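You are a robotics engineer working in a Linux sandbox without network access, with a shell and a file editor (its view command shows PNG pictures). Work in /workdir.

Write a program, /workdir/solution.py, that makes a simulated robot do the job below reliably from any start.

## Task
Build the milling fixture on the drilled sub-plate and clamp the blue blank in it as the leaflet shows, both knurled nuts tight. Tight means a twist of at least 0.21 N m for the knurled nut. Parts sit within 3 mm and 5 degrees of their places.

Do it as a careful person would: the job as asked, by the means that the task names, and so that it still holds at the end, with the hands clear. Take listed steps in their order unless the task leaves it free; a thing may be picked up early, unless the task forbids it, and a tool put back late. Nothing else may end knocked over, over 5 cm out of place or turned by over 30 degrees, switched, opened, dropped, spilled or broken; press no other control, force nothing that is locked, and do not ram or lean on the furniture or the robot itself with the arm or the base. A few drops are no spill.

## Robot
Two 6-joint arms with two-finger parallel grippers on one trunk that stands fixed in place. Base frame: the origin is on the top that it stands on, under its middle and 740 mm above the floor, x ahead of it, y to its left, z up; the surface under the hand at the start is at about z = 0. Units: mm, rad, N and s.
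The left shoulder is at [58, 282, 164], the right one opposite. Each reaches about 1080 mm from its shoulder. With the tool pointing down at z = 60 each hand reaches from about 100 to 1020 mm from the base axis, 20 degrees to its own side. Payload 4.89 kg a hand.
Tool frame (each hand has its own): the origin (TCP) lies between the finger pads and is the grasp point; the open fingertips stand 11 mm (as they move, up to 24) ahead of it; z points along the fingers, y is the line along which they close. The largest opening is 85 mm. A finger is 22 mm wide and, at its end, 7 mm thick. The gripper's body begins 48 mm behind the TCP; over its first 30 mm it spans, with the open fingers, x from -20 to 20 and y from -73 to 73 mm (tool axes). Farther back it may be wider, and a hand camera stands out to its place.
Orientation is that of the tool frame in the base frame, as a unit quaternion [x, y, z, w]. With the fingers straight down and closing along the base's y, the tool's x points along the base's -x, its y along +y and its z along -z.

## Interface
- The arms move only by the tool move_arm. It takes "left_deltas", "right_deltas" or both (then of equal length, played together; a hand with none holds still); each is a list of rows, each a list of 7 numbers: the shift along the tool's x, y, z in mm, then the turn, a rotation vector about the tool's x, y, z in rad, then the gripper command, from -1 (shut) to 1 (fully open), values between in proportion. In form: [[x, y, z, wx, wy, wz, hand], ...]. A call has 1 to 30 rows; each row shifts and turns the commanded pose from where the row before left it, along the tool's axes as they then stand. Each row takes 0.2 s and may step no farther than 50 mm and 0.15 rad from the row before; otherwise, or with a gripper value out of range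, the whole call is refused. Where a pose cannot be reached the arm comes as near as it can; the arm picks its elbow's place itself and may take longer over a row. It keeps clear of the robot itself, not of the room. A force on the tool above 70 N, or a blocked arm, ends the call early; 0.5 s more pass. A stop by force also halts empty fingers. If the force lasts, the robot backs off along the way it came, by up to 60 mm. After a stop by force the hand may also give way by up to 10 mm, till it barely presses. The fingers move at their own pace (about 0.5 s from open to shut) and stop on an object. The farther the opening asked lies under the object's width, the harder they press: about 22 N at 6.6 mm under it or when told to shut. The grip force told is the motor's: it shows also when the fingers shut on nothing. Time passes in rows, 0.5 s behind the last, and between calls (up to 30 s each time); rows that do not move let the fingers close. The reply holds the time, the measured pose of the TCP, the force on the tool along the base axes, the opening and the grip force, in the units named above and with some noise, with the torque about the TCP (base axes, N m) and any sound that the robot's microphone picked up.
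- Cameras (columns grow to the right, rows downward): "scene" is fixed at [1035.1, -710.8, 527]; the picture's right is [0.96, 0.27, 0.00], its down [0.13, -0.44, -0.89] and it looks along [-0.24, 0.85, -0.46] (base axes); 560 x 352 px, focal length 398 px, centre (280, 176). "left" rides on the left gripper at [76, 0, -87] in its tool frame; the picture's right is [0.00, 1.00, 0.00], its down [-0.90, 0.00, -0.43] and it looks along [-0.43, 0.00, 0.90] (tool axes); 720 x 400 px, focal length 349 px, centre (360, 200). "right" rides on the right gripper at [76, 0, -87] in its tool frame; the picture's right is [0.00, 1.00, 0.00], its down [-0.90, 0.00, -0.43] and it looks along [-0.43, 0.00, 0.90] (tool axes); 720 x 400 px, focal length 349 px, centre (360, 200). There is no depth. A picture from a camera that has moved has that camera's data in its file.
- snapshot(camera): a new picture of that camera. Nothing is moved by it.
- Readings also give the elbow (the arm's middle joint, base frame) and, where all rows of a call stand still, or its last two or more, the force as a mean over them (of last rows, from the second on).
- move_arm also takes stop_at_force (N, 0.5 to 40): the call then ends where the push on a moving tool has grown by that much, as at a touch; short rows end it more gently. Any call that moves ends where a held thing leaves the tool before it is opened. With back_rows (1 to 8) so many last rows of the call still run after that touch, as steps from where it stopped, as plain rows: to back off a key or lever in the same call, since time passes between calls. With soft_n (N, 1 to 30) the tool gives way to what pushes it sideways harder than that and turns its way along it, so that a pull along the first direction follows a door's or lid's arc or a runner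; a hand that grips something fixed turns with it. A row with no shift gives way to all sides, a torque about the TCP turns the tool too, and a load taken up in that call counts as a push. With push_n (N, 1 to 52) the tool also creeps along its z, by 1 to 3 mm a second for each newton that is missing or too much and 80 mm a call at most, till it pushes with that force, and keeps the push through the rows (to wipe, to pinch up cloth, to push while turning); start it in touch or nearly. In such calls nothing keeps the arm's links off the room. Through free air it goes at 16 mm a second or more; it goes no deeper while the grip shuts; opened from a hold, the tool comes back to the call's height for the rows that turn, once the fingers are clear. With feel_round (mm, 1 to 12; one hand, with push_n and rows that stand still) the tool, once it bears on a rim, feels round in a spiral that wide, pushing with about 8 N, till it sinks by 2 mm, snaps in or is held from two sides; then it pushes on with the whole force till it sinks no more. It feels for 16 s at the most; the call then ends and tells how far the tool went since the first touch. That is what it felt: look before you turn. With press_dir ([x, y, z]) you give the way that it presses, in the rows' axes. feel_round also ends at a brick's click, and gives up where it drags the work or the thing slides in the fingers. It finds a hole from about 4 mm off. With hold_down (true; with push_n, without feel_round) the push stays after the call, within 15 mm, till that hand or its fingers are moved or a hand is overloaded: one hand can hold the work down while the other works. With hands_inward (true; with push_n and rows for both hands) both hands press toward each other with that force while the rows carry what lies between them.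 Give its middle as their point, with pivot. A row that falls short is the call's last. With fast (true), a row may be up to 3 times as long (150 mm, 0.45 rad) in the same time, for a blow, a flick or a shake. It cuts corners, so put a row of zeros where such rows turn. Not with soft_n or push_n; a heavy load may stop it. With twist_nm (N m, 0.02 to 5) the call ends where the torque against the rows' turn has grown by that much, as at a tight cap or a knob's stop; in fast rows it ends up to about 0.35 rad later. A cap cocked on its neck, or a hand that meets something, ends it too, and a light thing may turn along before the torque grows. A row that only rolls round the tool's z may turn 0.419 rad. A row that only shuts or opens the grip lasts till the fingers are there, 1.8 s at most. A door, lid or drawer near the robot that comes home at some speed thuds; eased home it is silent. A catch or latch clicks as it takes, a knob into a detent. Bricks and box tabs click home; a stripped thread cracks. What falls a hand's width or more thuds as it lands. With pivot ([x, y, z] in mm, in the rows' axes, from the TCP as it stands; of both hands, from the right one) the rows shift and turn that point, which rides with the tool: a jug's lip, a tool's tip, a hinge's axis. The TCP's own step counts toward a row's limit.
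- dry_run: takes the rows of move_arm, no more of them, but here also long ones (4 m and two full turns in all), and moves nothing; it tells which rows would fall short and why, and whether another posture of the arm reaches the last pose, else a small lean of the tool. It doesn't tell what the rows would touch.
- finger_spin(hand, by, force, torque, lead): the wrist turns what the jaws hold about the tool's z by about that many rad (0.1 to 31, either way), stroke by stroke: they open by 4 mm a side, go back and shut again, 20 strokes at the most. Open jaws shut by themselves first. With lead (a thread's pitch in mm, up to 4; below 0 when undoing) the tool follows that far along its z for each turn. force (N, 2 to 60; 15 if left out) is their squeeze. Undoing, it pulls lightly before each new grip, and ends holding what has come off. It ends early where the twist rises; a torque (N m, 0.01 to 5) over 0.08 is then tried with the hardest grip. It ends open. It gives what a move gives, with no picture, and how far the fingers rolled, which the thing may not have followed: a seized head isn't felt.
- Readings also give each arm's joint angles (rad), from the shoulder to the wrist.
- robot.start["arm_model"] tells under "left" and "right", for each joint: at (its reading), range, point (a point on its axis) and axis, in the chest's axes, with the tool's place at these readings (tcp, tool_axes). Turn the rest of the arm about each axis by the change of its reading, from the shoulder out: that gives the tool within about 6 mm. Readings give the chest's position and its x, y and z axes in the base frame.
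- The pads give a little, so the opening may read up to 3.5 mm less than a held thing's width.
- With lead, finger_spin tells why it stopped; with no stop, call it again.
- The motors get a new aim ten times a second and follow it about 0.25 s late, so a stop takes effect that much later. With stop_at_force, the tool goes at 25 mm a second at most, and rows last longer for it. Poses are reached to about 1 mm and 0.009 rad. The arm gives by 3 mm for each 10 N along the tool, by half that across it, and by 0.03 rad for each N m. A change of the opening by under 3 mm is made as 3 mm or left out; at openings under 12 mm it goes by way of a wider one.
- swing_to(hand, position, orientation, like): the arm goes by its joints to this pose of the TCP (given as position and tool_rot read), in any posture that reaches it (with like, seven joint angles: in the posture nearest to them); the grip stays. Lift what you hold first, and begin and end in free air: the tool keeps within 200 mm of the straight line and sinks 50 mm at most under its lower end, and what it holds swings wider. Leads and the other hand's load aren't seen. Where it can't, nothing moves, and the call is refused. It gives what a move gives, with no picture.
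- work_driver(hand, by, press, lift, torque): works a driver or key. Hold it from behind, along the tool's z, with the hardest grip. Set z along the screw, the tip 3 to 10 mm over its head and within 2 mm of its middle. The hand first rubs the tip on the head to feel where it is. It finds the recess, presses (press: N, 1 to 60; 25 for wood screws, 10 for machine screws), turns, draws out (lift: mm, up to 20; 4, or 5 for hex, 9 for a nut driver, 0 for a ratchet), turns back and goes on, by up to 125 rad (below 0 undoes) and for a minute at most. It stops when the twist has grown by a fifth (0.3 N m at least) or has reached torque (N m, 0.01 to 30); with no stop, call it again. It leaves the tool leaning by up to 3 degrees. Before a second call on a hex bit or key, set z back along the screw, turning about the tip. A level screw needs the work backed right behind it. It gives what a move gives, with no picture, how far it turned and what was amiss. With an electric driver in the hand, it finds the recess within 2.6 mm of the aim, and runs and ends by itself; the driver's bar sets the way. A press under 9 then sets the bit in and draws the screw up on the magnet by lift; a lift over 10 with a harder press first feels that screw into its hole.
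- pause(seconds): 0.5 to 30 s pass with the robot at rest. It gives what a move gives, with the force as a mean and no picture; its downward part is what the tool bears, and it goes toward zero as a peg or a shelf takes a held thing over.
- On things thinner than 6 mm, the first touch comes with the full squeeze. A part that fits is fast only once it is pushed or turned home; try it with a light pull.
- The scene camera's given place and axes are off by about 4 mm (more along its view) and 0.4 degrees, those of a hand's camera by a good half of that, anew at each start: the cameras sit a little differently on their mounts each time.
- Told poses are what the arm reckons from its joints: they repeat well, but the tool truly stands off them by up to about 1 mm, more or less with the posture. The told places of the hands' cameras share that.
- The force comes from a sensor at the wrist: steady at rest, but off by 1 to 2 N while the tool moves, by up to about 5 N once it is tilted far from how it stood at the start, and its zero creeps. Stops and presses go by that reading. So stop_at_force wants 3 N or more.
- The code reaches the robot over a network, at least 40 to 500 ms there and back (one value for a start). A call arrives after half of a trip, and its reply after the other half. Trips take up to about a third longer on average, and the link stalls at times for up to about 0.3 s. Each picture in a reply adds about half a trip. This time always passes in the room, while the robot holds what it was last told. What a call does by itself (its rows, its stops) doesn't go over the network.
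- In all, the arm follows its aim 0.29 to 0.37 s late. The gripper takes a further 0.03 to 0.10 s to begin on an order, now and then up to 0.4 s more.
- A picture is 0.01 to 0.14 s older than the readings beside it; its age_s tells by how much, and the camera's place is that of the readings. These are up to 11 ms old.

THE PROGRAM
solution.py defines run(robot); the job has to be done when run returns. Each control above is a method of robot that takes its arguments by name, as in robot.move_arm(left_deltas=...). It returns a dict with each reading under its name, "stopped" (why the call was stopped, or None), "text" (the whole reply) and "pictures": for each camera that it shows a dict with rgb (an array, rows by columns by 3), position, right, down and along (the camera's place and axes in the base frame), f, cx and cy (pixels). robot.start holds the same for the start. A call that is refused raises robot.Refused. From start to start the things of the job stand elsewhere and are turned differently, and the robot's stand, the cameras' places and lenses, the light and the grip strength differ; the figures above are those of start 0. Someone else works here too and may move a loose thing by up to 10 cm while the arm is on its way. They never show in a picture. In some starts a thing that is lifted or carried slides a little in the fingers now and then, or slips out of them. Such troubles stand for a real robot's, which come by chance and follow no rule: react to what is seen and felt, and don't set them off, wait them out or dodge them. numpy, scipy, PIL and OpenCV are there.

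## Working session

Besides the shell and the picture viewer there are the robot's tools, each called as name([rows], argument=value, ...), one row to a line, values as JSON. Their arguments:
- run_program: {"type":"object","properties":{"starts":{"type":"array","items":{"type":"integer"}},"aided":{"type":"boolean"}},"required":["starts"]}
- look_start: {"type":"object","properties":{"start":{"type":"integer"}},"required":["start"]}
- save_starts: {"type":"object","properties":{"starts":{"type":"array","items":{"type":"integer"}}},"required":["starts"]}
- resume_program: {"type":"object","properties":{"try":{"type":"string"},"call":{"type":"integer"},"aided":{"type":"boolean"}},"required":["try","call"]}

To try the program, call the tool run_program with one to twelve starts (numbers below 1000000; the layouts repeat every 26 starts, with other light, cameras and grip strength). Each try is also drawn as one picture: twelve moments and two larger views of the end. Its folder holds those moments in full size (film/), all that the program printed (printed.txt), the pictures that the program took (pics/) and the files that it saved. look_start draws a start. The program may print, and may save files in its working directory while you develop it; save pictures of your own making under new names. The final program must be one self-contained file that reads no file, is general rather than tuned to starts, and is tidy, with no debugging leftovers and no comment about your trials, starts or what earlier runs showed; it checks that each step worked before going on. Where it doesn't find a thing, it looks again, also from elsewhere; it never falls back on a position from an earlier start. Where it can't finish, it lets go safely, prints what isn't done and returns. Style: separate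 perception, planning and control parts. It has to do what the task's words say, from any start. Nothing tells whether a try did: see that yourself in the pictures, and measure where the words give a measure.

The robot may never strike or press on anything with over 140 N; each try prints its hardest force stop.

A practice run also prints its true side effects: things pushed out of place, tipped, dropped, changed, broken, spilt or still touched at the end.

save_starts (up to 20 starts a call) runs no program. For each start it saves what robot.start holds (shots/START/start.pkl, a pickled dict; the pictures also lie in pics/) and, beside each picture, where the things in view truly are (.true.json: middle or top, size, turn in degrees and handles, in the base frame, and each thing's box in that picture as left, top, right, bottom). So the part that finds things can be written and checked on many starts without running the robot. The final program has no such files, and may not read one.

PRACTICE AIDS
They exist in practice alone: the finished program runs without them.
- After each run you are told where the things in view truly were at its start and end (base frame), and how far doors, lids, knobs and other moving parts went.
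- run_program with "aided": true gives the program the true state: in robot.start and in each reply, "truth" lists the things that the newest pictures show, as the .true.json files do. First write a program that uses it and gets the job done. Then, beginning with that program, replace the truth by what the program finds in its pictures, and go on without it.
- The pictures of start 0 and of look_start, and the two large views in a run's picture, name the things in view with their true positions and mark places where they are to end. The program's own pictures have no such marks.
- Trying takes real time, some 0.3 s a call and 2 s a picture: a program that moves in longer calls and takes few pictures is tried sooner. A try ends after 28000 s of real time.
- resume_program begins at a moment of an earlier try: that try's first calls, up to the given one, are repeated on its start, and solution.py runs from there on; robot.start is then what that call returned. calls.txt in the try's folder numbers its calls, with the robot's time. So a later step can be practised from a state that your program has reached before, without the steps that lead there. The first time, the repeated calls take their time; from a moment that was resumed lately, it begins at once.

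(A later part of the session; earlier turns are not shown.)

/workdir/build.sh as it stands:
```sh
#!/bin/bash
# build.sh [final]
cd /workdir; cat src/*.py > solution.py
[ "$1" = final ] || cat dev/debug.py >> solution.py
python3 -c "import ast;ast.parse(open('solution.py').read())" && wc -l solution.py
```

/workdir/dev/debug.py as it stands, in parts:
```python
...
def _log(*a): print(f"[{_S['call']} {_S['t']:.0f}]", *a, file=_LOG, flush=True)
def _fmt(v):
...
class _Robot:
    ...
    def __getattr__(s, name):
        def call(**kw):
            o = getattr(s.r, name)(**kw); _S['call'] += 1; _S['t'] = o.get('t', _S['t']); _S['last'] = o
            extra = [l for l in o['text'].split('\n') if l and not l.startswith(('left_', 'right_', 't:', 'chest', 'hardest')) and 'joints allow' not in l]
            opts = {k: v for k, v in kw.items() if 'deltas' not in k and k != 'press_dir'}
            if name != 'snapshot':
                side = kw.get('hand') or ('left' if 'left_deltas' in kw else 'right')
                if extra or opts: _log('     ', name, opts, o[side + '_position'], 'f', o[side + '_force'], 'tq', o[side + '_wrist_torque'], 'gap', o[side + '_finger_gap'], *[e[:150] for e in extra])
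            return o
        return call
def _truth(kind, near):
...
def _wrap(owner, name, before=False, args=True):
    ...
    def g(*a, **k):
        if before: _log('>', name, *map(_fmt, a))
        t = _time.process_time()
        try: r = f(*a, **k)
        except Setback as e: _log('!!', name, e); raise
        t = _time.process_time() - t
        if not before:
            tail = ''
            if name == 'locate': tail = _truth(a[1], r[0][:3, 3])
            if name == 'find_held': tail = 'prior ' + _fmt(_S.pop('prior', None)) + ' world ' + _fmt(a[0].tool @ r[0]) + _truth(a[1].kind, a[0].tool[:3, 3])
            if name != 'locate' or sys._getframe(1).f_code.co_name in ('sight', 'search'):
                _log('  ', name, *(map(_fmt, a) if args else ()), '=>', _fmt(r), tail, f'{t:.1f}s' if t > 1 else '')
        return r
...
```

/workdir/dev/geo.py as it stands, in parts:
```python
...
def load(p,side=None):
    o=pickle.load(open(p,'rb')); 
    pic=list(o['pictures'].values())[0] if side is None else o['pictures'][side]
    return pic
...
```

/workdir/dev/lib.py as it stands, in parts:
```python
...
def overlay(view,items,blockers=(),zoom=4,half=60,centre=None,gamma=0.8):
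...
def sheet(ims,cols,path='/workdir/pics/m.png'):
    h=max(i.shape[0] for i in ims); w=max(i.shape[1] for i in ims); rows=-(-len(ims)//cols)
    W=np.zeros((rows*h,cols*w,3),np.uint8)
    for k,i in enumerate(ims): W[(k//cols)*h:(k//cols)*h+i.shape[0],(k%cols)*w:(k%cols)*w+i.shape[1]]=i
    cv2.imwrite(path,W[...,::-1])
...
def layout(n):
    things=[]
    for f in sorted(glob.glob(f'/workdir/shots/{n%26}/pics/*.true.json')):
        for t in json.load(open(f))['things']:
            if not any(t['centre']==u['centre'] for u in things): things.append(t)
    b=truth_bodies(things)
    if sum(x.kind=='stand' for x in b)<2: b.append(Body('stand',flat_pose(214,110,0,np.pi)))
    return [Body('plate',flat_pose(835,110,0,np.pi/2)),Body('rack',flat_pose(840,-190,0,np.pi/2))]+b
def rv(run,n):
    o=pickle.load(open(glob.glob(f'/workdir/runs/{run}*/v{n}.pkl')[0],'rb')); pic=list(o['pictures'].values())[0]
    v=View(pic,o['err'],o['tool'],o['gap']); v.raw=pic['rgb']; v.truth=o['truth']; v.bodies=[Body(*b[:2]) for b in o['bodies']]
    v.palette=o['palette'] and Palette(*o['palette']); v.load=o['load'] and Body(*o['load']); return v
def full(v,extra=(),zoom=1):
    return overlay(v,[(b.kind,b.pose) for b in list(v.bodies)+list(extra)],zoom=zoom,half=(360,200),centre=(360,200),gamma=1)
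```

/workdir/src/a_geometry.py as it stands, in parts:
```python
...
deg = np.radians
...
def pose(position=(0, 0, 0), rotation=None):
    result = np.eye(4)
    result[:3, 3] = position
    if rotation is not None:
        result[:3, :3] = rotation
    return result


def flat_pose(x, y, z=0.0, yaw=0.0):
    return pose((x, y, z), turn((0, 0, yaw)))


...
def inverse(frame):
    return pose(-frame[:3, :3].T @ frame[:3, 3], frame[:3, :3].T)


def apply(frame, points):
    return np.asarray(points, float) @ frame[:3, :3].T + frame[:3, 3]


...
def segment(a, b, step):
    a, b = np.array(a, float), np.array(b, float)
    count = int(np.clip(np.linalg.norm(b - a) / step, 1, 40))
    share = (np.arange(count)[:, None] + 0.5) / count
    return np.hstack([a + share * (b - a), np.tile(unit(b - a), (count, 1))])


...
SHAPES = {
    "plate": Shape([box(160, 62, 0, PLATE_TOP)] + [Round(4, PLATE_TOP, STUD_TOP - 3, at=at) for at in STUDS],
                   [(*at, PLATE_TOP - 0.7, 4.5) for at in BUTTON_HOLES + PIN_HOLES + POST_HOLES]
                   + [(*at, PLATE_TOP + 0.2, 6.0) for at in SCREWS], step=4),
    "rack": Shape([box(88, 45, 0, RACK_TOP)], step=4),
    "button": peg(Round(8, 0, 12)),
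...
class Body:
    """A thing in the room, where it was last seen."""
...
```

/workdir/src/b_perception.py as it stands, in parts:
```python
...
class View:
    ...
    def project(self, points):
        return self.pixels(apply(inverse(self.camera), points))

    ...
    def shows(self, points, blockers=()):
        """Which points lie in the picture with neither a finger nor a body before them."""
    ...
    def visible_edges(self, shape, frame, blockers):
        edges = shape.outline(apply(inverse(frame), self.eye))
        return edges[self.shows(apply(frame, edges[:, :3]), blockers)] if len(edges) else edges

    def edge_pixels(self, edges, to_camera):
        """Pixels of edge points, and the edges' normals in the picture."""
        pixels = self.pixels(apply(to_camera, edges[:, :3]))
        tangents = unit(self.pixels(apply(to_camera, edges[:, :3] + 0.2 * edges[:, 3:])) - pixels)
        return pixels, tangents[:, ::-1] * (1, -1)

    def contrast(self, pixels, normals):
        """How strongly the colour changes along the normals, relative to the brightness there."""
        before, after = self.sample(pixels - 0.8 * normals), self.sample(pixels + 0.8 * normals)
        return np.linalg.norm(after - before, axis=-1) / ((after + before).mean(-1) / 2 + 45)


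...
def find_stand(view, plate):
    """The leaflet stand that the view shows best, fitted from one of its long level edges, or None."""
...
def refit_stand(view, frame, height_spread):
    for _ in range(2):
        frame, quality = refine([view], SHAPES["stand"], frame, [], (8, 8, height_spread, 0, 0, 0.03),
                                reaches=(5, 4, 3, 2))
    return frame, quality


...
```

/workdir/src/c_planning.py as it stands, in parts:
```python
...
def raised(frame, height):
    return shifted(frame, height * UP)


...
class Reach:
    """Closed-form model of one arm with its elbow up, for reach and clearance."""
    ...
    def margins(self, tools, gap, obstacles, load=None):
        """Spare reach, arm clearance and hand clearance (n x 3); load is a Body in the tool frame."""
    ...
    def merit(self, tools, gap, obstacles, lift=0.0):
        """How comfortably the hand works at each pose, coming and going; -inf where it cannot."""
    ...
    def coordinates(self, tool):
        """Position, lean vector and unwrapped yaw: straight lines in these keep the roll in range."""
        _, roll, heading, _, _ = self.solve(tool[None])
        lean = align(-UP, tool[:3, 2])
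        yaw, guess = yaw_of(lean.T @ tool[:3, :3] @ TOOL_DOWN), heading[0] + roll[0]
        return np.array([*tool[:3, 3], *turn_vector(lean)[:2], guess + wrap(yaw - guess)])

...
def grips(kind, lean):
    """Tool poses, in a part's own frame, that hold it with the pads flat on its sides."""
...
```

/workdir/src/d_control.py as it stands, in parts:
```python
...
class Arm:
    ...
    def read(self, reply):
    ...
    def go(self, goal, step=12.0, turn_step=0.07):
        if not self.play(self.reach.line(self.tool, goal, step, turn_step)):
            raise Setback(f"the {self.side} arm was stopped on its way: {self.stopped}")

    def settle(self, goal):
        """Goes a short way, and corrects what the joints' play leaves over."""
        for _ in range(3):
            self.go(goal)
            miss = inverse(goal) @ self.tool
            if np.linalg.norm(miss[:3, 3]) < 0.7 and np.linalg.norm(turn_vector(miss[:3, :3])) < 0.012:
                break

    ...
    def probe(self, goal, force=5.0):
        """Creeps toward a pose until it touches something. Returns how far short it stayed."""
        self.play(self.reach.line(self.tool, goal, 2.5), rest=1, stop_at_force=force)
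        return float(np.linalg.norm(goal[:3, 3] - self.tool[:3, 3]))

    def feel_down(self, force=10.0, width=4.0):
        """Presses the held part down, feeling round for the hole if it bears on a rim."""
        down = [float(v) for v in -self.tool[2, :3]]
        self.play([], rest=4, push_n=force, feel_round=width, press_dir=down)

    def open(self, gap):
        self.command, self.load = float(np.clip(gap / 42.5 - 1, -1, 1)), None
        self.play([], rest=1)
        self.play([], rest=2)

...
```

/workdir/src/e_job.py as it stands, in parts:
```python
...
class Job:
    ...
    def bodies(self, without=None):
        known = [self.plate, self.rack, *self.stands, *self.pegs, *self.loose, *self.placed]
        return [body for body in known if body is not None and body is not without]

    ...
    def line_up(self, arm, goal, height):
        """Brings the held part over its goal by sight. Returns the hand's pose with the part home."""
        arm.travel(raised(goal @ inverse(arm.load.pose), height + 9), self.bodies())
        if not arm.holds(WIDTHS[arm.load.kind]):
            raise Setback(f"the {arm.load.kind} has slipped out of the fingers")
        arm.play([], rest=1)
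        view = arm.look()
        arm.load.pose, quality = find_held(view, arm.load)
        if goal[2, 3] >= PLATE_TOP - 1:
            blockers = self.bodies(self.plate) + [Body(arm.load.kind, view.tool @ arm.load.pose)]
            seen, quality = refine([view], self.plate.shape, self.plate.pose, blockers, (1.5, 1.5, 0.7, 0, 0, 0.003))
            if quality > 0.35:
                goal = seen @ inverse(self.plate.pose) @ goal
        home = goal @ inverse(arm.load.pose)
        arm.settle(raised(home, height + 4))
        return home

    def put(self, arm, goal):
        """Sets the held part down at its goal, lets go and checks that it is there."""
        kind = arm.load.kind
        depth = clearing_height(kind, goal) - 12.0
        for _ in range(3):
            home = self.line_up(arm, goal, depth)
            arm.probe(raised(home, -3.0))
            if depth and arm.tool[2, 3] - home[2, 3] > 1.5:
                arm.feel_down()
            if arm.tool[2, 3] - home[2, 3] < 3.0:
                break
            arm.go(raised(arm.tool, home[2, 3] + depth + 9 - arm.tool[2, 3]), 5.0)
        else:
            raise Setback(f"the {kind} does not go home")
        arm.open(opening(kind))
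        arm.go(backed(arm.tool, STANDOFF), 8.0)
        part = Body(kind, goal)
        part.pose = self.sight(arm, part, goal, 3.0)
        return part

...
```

resume_program(try="015_start27", call=289, aided=true)

```text
start 27: the program ran to its end; ended at 542 s after 5 calls; force stops 0; side effects: sample leaflet was pushed out of place; picture: runs/016_start27/film.png
truly, at the start (base frame, mm): heel post middle [815.0, -256.0, 34.0], turned -180.0 degrees; heel post middle [815.0, -212.0, 34.0], turned -180.0 degrees; locating pin middle [815.0, -168.0, 26.0], turned -180.0 degrees; locating pin middle [815.0, -124.0, 26.0], turned -180.0 degrees; rest button middle [865.0, -256.0, 18.0], turned -180.0 degrees; rest button middle [865.0, -212.0, 18.0], turned -180.0 degrees; rest button middle [865.0, -168.0, 18.0], turned -180.0 degrees; milling blank middle [973.0, 156.0, 12.0], turned 102.0 degrees; strap clamp middle [706.0, 395.0, 6.0], turned 58.0 degrees; thick washer middle [934.0, 335.0, 4.0], turned 163.0 degrees; strap clamp middle [723.0, 273.0, 6.0], turned 85.0 degrees; thick washer middle [981.0, 397.0, 4.0], turned 173.0 degrees; knurled nut middle [825.0, 389.0, 9.0], turned 167.0 degrees; knurled nut middle [829.0, 442.0, 9.0], turned -173.0 degrees; leaflet middle [565.0, 113.0, 133.0], turned 91.0 degrees
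truly, at the end (base frame, mm): heel post middle [835.0, -18.0, 40.0], turned -120.0 degrees; heel post middle [835.0, 238.0, 40.0], turned -137.0 degrees; locating pin middle [835.0, 86.0, 32.0], turned -1.0 degrees; locating pin middle [835.0, 134.0, 32.0], turned 120.0 degrees; milling blank middle [835.0, 110.0, 48.0], turned 90.0 degrees; strap clamp middle [706.0, 395.0, 6.0], turned 58.0 degrees; thick washer middle [934.0, 335.0, 4.0], turned 163.0 degrees; strap clamp middle [723.0, 273.0, 6.0], turned 85.0 degrees; thick washer middle [981.0, 397.0, 4.0], turned 173.0 degrees; knurled nut middle [825.0, 389.0, 9.0], turned 167.0 degrees; knurled nut middle [829.0, 442.0, 9.0], turned -173.0 degrees; leaflet middle [563.0, -110.0, 133.0], turned 92.0 degrees
['stopped', 'text', 't', 'left_position', 'left_tool_rot', 'left_force', 'left_wrist_torque', 'left_finger_gap', 'left_finger_force', 'left_joint angles', 'left_elbow', 'right_position', 'right_tool_rot', 'right_force', 'right_wrist_torque', 'right_finger_gap', 'right_finger_force', 'right_joint angles', 'right_elbow', "left joints allow a turn about the tool's z of", 'chest position', 'chest axes', 'stopped in row 10 (left hand)', 'truth', 'pictures', 'arm_model'] []
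[('locat', [835.0, 86.0, 32.0], 0, [12.0, 52.0]), ('locat', [835.0, 134.0, 32.0], 0, [12.0, 52.0]), ('milli', [835.0, 110.0, 49.0], 0, [36.0, 61.0])]
[834.7, 116.6, 68.4] [1.2, 1.1, -0.1] [('locat', [835.0, 86.0, 32.0], 0, [12.0, 52.0]), ('locat', [835.0, 134.0, 32.0], 0, [12.0, 52.0]), ('milli', [835.0, 110.0, 48.0], 0, [36.0, 60.0])]
[('locat', [835.0, 86.0, 32.0], 0, [12.0, 52.0]), ('locat', [835.0, 134.0, 32.0], 0, [12.0, 52.0]), ('milli', [835.0, 110.0, 48.0], 0, [36.0, 60.0])]
[('locat', [835.0, 86.0, 32.0], 0, [12.0, 52.0]), ('locat', [835.0, 134.0, 32.0], 0, [12.0, 52.0]), ('milli', [835.0, 110.0, 48.0], 0, [36.0, 60.0])]
```

```bash
cd /workdir && python3 - <<'EOF'
p='/workdir/src/e_job.py'; s=open(p).read()
s=s.replace('''            if depth and arm.tool[2, 3] - home[2, 3] > 1.5:
                arm.feel_down()
            if arm.tool[2, 3] - home[2, 3] < 3.0:
                break
            arm.go(raised(arm.tool, home[2, 3] + depth + 9 - arm.tool[2, 3]), 5.0)''','''            if depth and arm.tool[2, 3] - home[2, 3] > 6.5:
                arm.feel_down()
            if depth and 1.5 < arm.tool[2, 3] - home[2, 3] < 7.5:
                arm.probe(raised(arm.tool, -10.0), 10.0)
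            if arm.tool[2, 3] - home[2, 3] < 7.5:
                break
            arm.go(raised(arm.tool, home[2, 3] + depth + 12 - arm.tool[2, 3]), 5.0)''')
s=s.replace("height + 9), self.bodies())","height + 12), self.bodies())").replace("arm.settle(raised(home, height + 4))","arm.settle(raised(home, height + 7))")
open(p,'w').write(s)
p='/workdir/dev/debug.py'; s=open(p).read()
s=s.replace('''            return o
        return call''','''                arm = _S['job'] and getattr(_S['job'], side)
                if arm and arm.load and o.get('truth'):
                    T = pose(o[side + '_position'], Rotation.from_quat(o[side + '_tool_rot']).as_matrix())
                    c = [x for x in o['truth'] if arm.load.kind in x['name']]
                    if c:
                        x = min(c, key=lambda x: np.linalg.norm(np.array(x['centre']) - T[:3, 3])); r = apply(inverse(T), x['centre'])
                        if _S.get('held') is arm.load and np.linalg.norm(r - _S['rel']) > 2.0: _log('SLID', arm.load.kind, 'tool', r - _S['rel'], 'base', T[:3, :3] @ (r - _S['rel']), 'tilt', x['tilt'], 'at', x['centre'])
                        _S['held'], _S['rel'] = arm.load, r
            return o
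        return call''')
s=s.replace("'prior ' + _fmt(_S.pop('prior', None)) + ' world '","'world '")
open(p,'w').write(s)
EOF
./build.sh
```

```text
1460 solution.py
```

run_program(starts=[28], aided=true)

```text
start 28: the program ran to its end; ended at 238 s after 117 calls; force stops 0; side effects: none; picture: runs/017_start28/film.png
truly, at the start (base frame, mm): heel post middle [815.0, -256.0, 34.0], turned -180.0 degrees; heel post middle [815.0, -212.0, 34.0], turned -180.0 degrees; locating pin middle [815.0, -168.0, 26.0], turned -180.0 degrees; locating pin middle [815.0, -124.0, 26.0], turned -180.0 degrees; rest button middle [865.0, -256.0, 18.0], turned -180.0 degrees; rest button middle [865.0, -212.0, 18.0], turned -180.0 degrees; rest button middle [865.0, -168.0, 18.0], turned -180.0 degrees; milling blank middle [1019.0, 117.0, 12.0], turned 89.0 degrees; strap clamp middle [611.0, 284.0, 6.0], turned 53.0 degrees; thick washer middle [981.0, 224.0, 4.0], turned 170.0 degrees; strap clamp middle [816.0, 387.0, 6.0], turned 95.0 degrees; thick washer middle [964.0, 386.0, 4.0], turned 155.0 degrees; knurled nut middle [942.0, 329.0, 9.0], turned -172.0 degrees; knurled nut middle [983.0, 442.0, 9.0], turned -144.0 degrees; leaflet middle [550.0, -20.0, 133.0], turned 78.0 degrees
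truly, at the end (base frame, mm): heel post middle [815.0, -256.0, 34.0], turned -180.0 degrees; heel post middle [815.0, -212.0, 34.0], turned -180.0 degrees; locating pin middle [815.0, -168.0, 26.0], turned -180.0 degrees; locating pin middle [815.0, -124.0, 26.0], turned -180.0 degrees; rest button middle [865.0, -256.0, 18.0], turned -180.0 degrees; rest button middle [819.0, 52.0, 24.0], turned 165.0 degrees; rest button middle [835.0, 168.0, 24.0], turned 121.0 degrees; milling blank middle [1019.0, 117.0, 12.0], turned 89.0 degrees; strap clamp middle [611.0, 284.0, 6.0], turned 53.0 degrees; thick washer middle [981.0, 224.0, 4.0], turned 170.0 degrees; strap clamp middle [816.0, 387.0, 6.0], turned 95.0 degrees; thick washer middle [964.0, 386.0, 4.0], turned 155.0 degrees; knurled nut middle [942.0, 329.0, 9.0], turned -172.0 degrees; knurled nut middle [983.0, 442.0, 9.0], turned -144.0 degrees; leaflet middle [550.0, -20.0, 133.0], turned 78.0 degrees
Not done: no hand can take the button to its hole
```

```bash
cd /workdir && cat > dev/t7.py <<'EOF'
exec(open('/workdir/dev/lib.py').read())
st=pickle.load(open('shots/0/start.pkl','rb')); R=Reach(st,'right')
v=rv('017',21) if 0 else rv('017',max(int(f.split('/v')[-1][:-4]) for f in glob.glob('runs/017*/v*.pkl')))
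B=v.bodies; P=B[0].pose; print([(b.kind,b.pose[:3,3]) for b in B[:4]])
B.append(Body('button',P@pose((-58,16,24))))
goal=P@pose((-58,-16,24))
for lean in (0,7,-7,14,-14,-21):
    T=goal@np.array(grips('button',deg(lean)))
    m=R.margins(T,28,B); me=R.merit(T,28,B,24)
    print(lean,[(int(round(np.degrees(R.coordinates(t)[5]))),*a.round().astype(int).tolist(),round(float(b),1)) for t,a,b in zip(T,m,me) if a[2]>0 and a[0]>5])
EOF
python3 dev/t7.py
```

```text
[('plate', array([835.73, 110.21,   0.01])), ('rack', array([ 840.83, -188.86,   -0.01])), ('stand', array([551.6 , -17.48,   0.37])), ('stand', array([387.61, -48.31,   0.  ]))]
0 []
7 [(30, 28, -2, 0, -inf), (45, 27, -3, 2, -inf)]
-7 [(-135, 27, -3, 2, -inf)]
14 [(-45, 10, -40, 2, -inf), (45, 57, 28, 0, -inf)]
-14 [(135, 10, -40, 2, -inf), (-135, 35, 28, 0, -inf)]
-21 [(135, 16, -31, 2, -inf), (150, 39, -3, 0, -inf)]
```

```bash
cd /workdir && cat > dev/t7.py <<'EOF'
exec(open('/workdir/dev/lib.py').read())
ims=[]
v=rv('017',3); f,q=refit_stand(v,flat_pose(214,110,0,np.pi),1.0); print(f[:3,3],q,len(v.visible_edges(SHAPES['stand'],f,[]))); ims.append(full(v,[Body('stand',f)]))
s=find_stand(v,v.bodies[0]); print(s.pose[:3,3],refit_stand(v,s.pose,1)[1],len(v.visible_edges(s.shape,s.pose,[]))); ims.append(full(v,[s]))
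v=rv('017',2); s=find_stand(v,v.bodies[0]); print(s.pose[:3,3],refit_stand(v,s.pose,1)[1],len(v.visible_edges(s.shape,s.pose,[])));  ims.append(full(v,[s]))
ims.append(overlay(v,[('stand',s.pose)],zoom=3,half=(120,66),centre=v.project(apply(s.pose,(0,170,60)))))
sheet(ims,2)
EOF
python3 dev/t7.py
```

```text
[210.51 111.69  -2.21] 0.4684712625276731 228
[385.77 -46.69  -0.2 ] 0.5362213995752396 228
[548.31 -20.4    7.96] 0.762224897201656 279
```

View /workdir/pics/m.png

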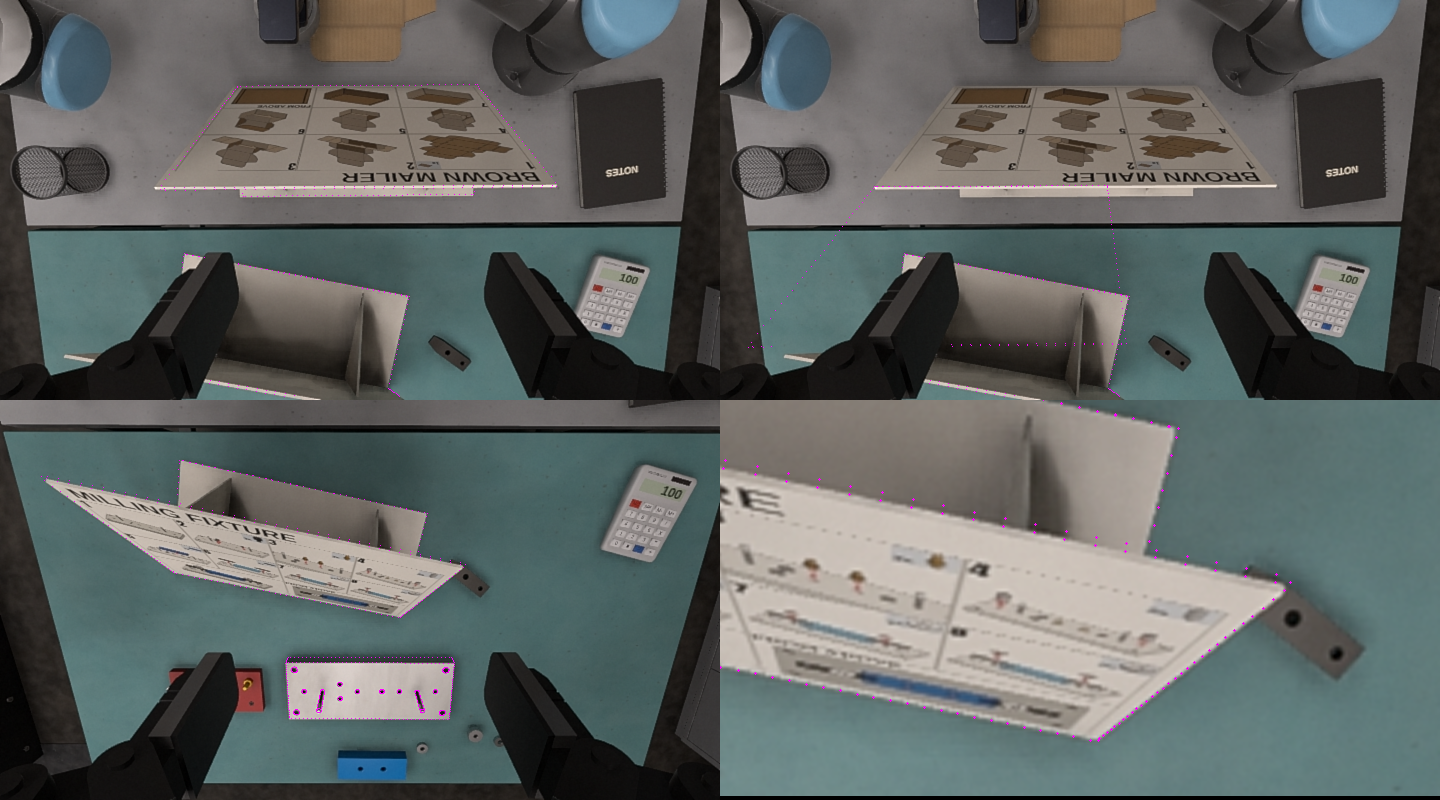

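```bash
cd /workdir && cat > dev/t7.py <<'EOF'
exec(open('/workdir/dev/lib.py').read())
for run,s in (('013',0),('015',1),('017',2)):
    err=rv(run,9).camera; err=inverse(rv(run,9).told)@err
    for n,b in zip((2,3),[b for b in layout(s) if b.kind=='stand']):
        v=rv(run,n); v.camera=v.told@err
        f,q=refit_stand(v,b.pose,0.01)
        out=[]
        for name,a,c,d in (('top',(-57,-200,265),(-57,200,265),(1,0,0)),('foot',(96.5,-200,0),(96.5,200,0),(1,0,0)),('rear',(-96.5,-200,3),(-96.5,200,3),(1,0,0)),('s+hi',(-50,210,253),(-10,210,184),(0,1,0)),('s-hi',(-50,-210,253),(-10,-210,184),(0,1,0)),('s+lo',(50,210,80),(90,210,11),(0,1,0)),('s-lo',(50,-210,80),(90,-210,11),(0,1,0))):
            e=segment(a,c,5); e=e[v.shows(apply(f,e[:,:3]))]
            if len(e)<5: continue
            px,nr=v.edge_pixels(e,inverse(v.camera)@f); offs=np.arange(-7,7.1,.25)
            c=[v.contrast(v.project(apply(f,e[:,:3]+o*np.array(d)))[None],nr[None]).mean() for o in offs]
            pk=[(offs[i],c[i]) for i in range(1,len(c)-1) if c[i]>=c[i-1] and c[i]>c[i+1] and c[i]>.03]
            out.append(name+' '+','.join(f'{o:.1f}:{k:.2f}' for o,k in pk))
        print(run,f[:2,3]-b.pose[:2,3],round(q,2),' | '.join(out))
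EOF
python3 dev/t7.py
```

```text
013 [1.54 0.09] 0.55 top 0.0:0.45,5.8:0.12 | foot -2.8:0.16,2.0:0.54 | rear -5.5:0.04,-0.8:0.53 | s+hi -2.5:0.06,5.5:0.61 | s-hi -2.5:0.53,6.0:0.06 | s+lo -2.5:0.03,5.8:0.57 | s-lo -2.8:0.50,5.2:0.07
013 [0.28 2.52] 0.53 top 0.2:0.33,3.2:0.45,6.8:0.16 | foot -4.2:0.24,0.2:0.23 | rear -0.8:0.44 | s+hi -6.5:0.08,-3.0:0.06,4.8:0.09 | s-hi 0.2:0.09 | s+lo -2.8:0.07,4.2:0.05 | s-lo 0.2:0.22
015 [-0.1  -1.09] 0.52 top 0.0:0.45,5.8:0.13 | foot -2.8:0.15,2.0:0.44 | rear -6.0:0.04,-1.0:0.54 | s+hi -2.0:0.06,6.0:0.52 | s-hi -3.2:0.47,5.8:0.06 | s+lo 6.0:0.49 | s-lo -3.0:0.47,4.8:0.04
015 [-1.43 -1.43] 0.5 top -0.2:0.30,3.0:0.36,6.5:0.16 | foot -4.5:0.25,0.8:0.25,6.8:0.04 | rear -0.8:0.45 | s+hi -6.2:0.06,1.2:0.13 | s-hi -3.8:0.10,4.2:0.07 | s+lo -5.5:0.06,1.0:0.13 | s-lo -3.8:0.14,4.0:0.06
017 [1.63 2.7 ] 0.63 top -3.0:0.04,0.0:0.56,5.5:0.12,6.8:0.14 | foot -3.0:0.17,-0.8:0.15,2.2:0.52 | rear -5.2:0.04,-0.5:0.54 | s+hi 0.5:0.73 | s-hi 4.2:0.19,6.5:0.24 | s+lo 0.5:0.57 | s-lo 
017 [-2.26 -0.57] 0.41 top -2.2:0.32,0.8:0.44,4.0:0.16,5.2:0.16 | foot -5.5:0.21,-1.2:0.18,6.8:0.04 | rear -3.0:0.46 | s+hi -6.5:0.08,1.0:0.07 | s-hi -0.2:0.07 | s+lo -6.2:0.08,0.8:0.10 | s-lo -0.5:0.13,0.0:0.13,6.8:0.07
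```

```bash
cd /workdir && ls && wc -l src/*.py dev/*.py
```

```text
build.sh
dev
pics
runs
shots
solution.py
src
start0
tab.py
  285 src/a_geometry.py
  366 src/b_perception.py
  277 src/c_planning.py
  111 src/d_control.py
  337 src/e_job.py
   47 dev/base.py
   84 dev/debug.py
   21 dev/geo.py
   28 dev/kin.py
   51 dev/lib.py
    2 dev/show.py
   17 dev/t1.py
   17 dev/t10.py
   16 dev/t11.py
   19 dev/t12.py
   19 dev/t2.py
   17 dev/t3.py
   12 dev/t4.py
   25 dev/t5.py
   12 dev/t6.py
   15 dev/t7.py
    9 dev/t8.py
   29 dev/t9.py
 1816 total
```

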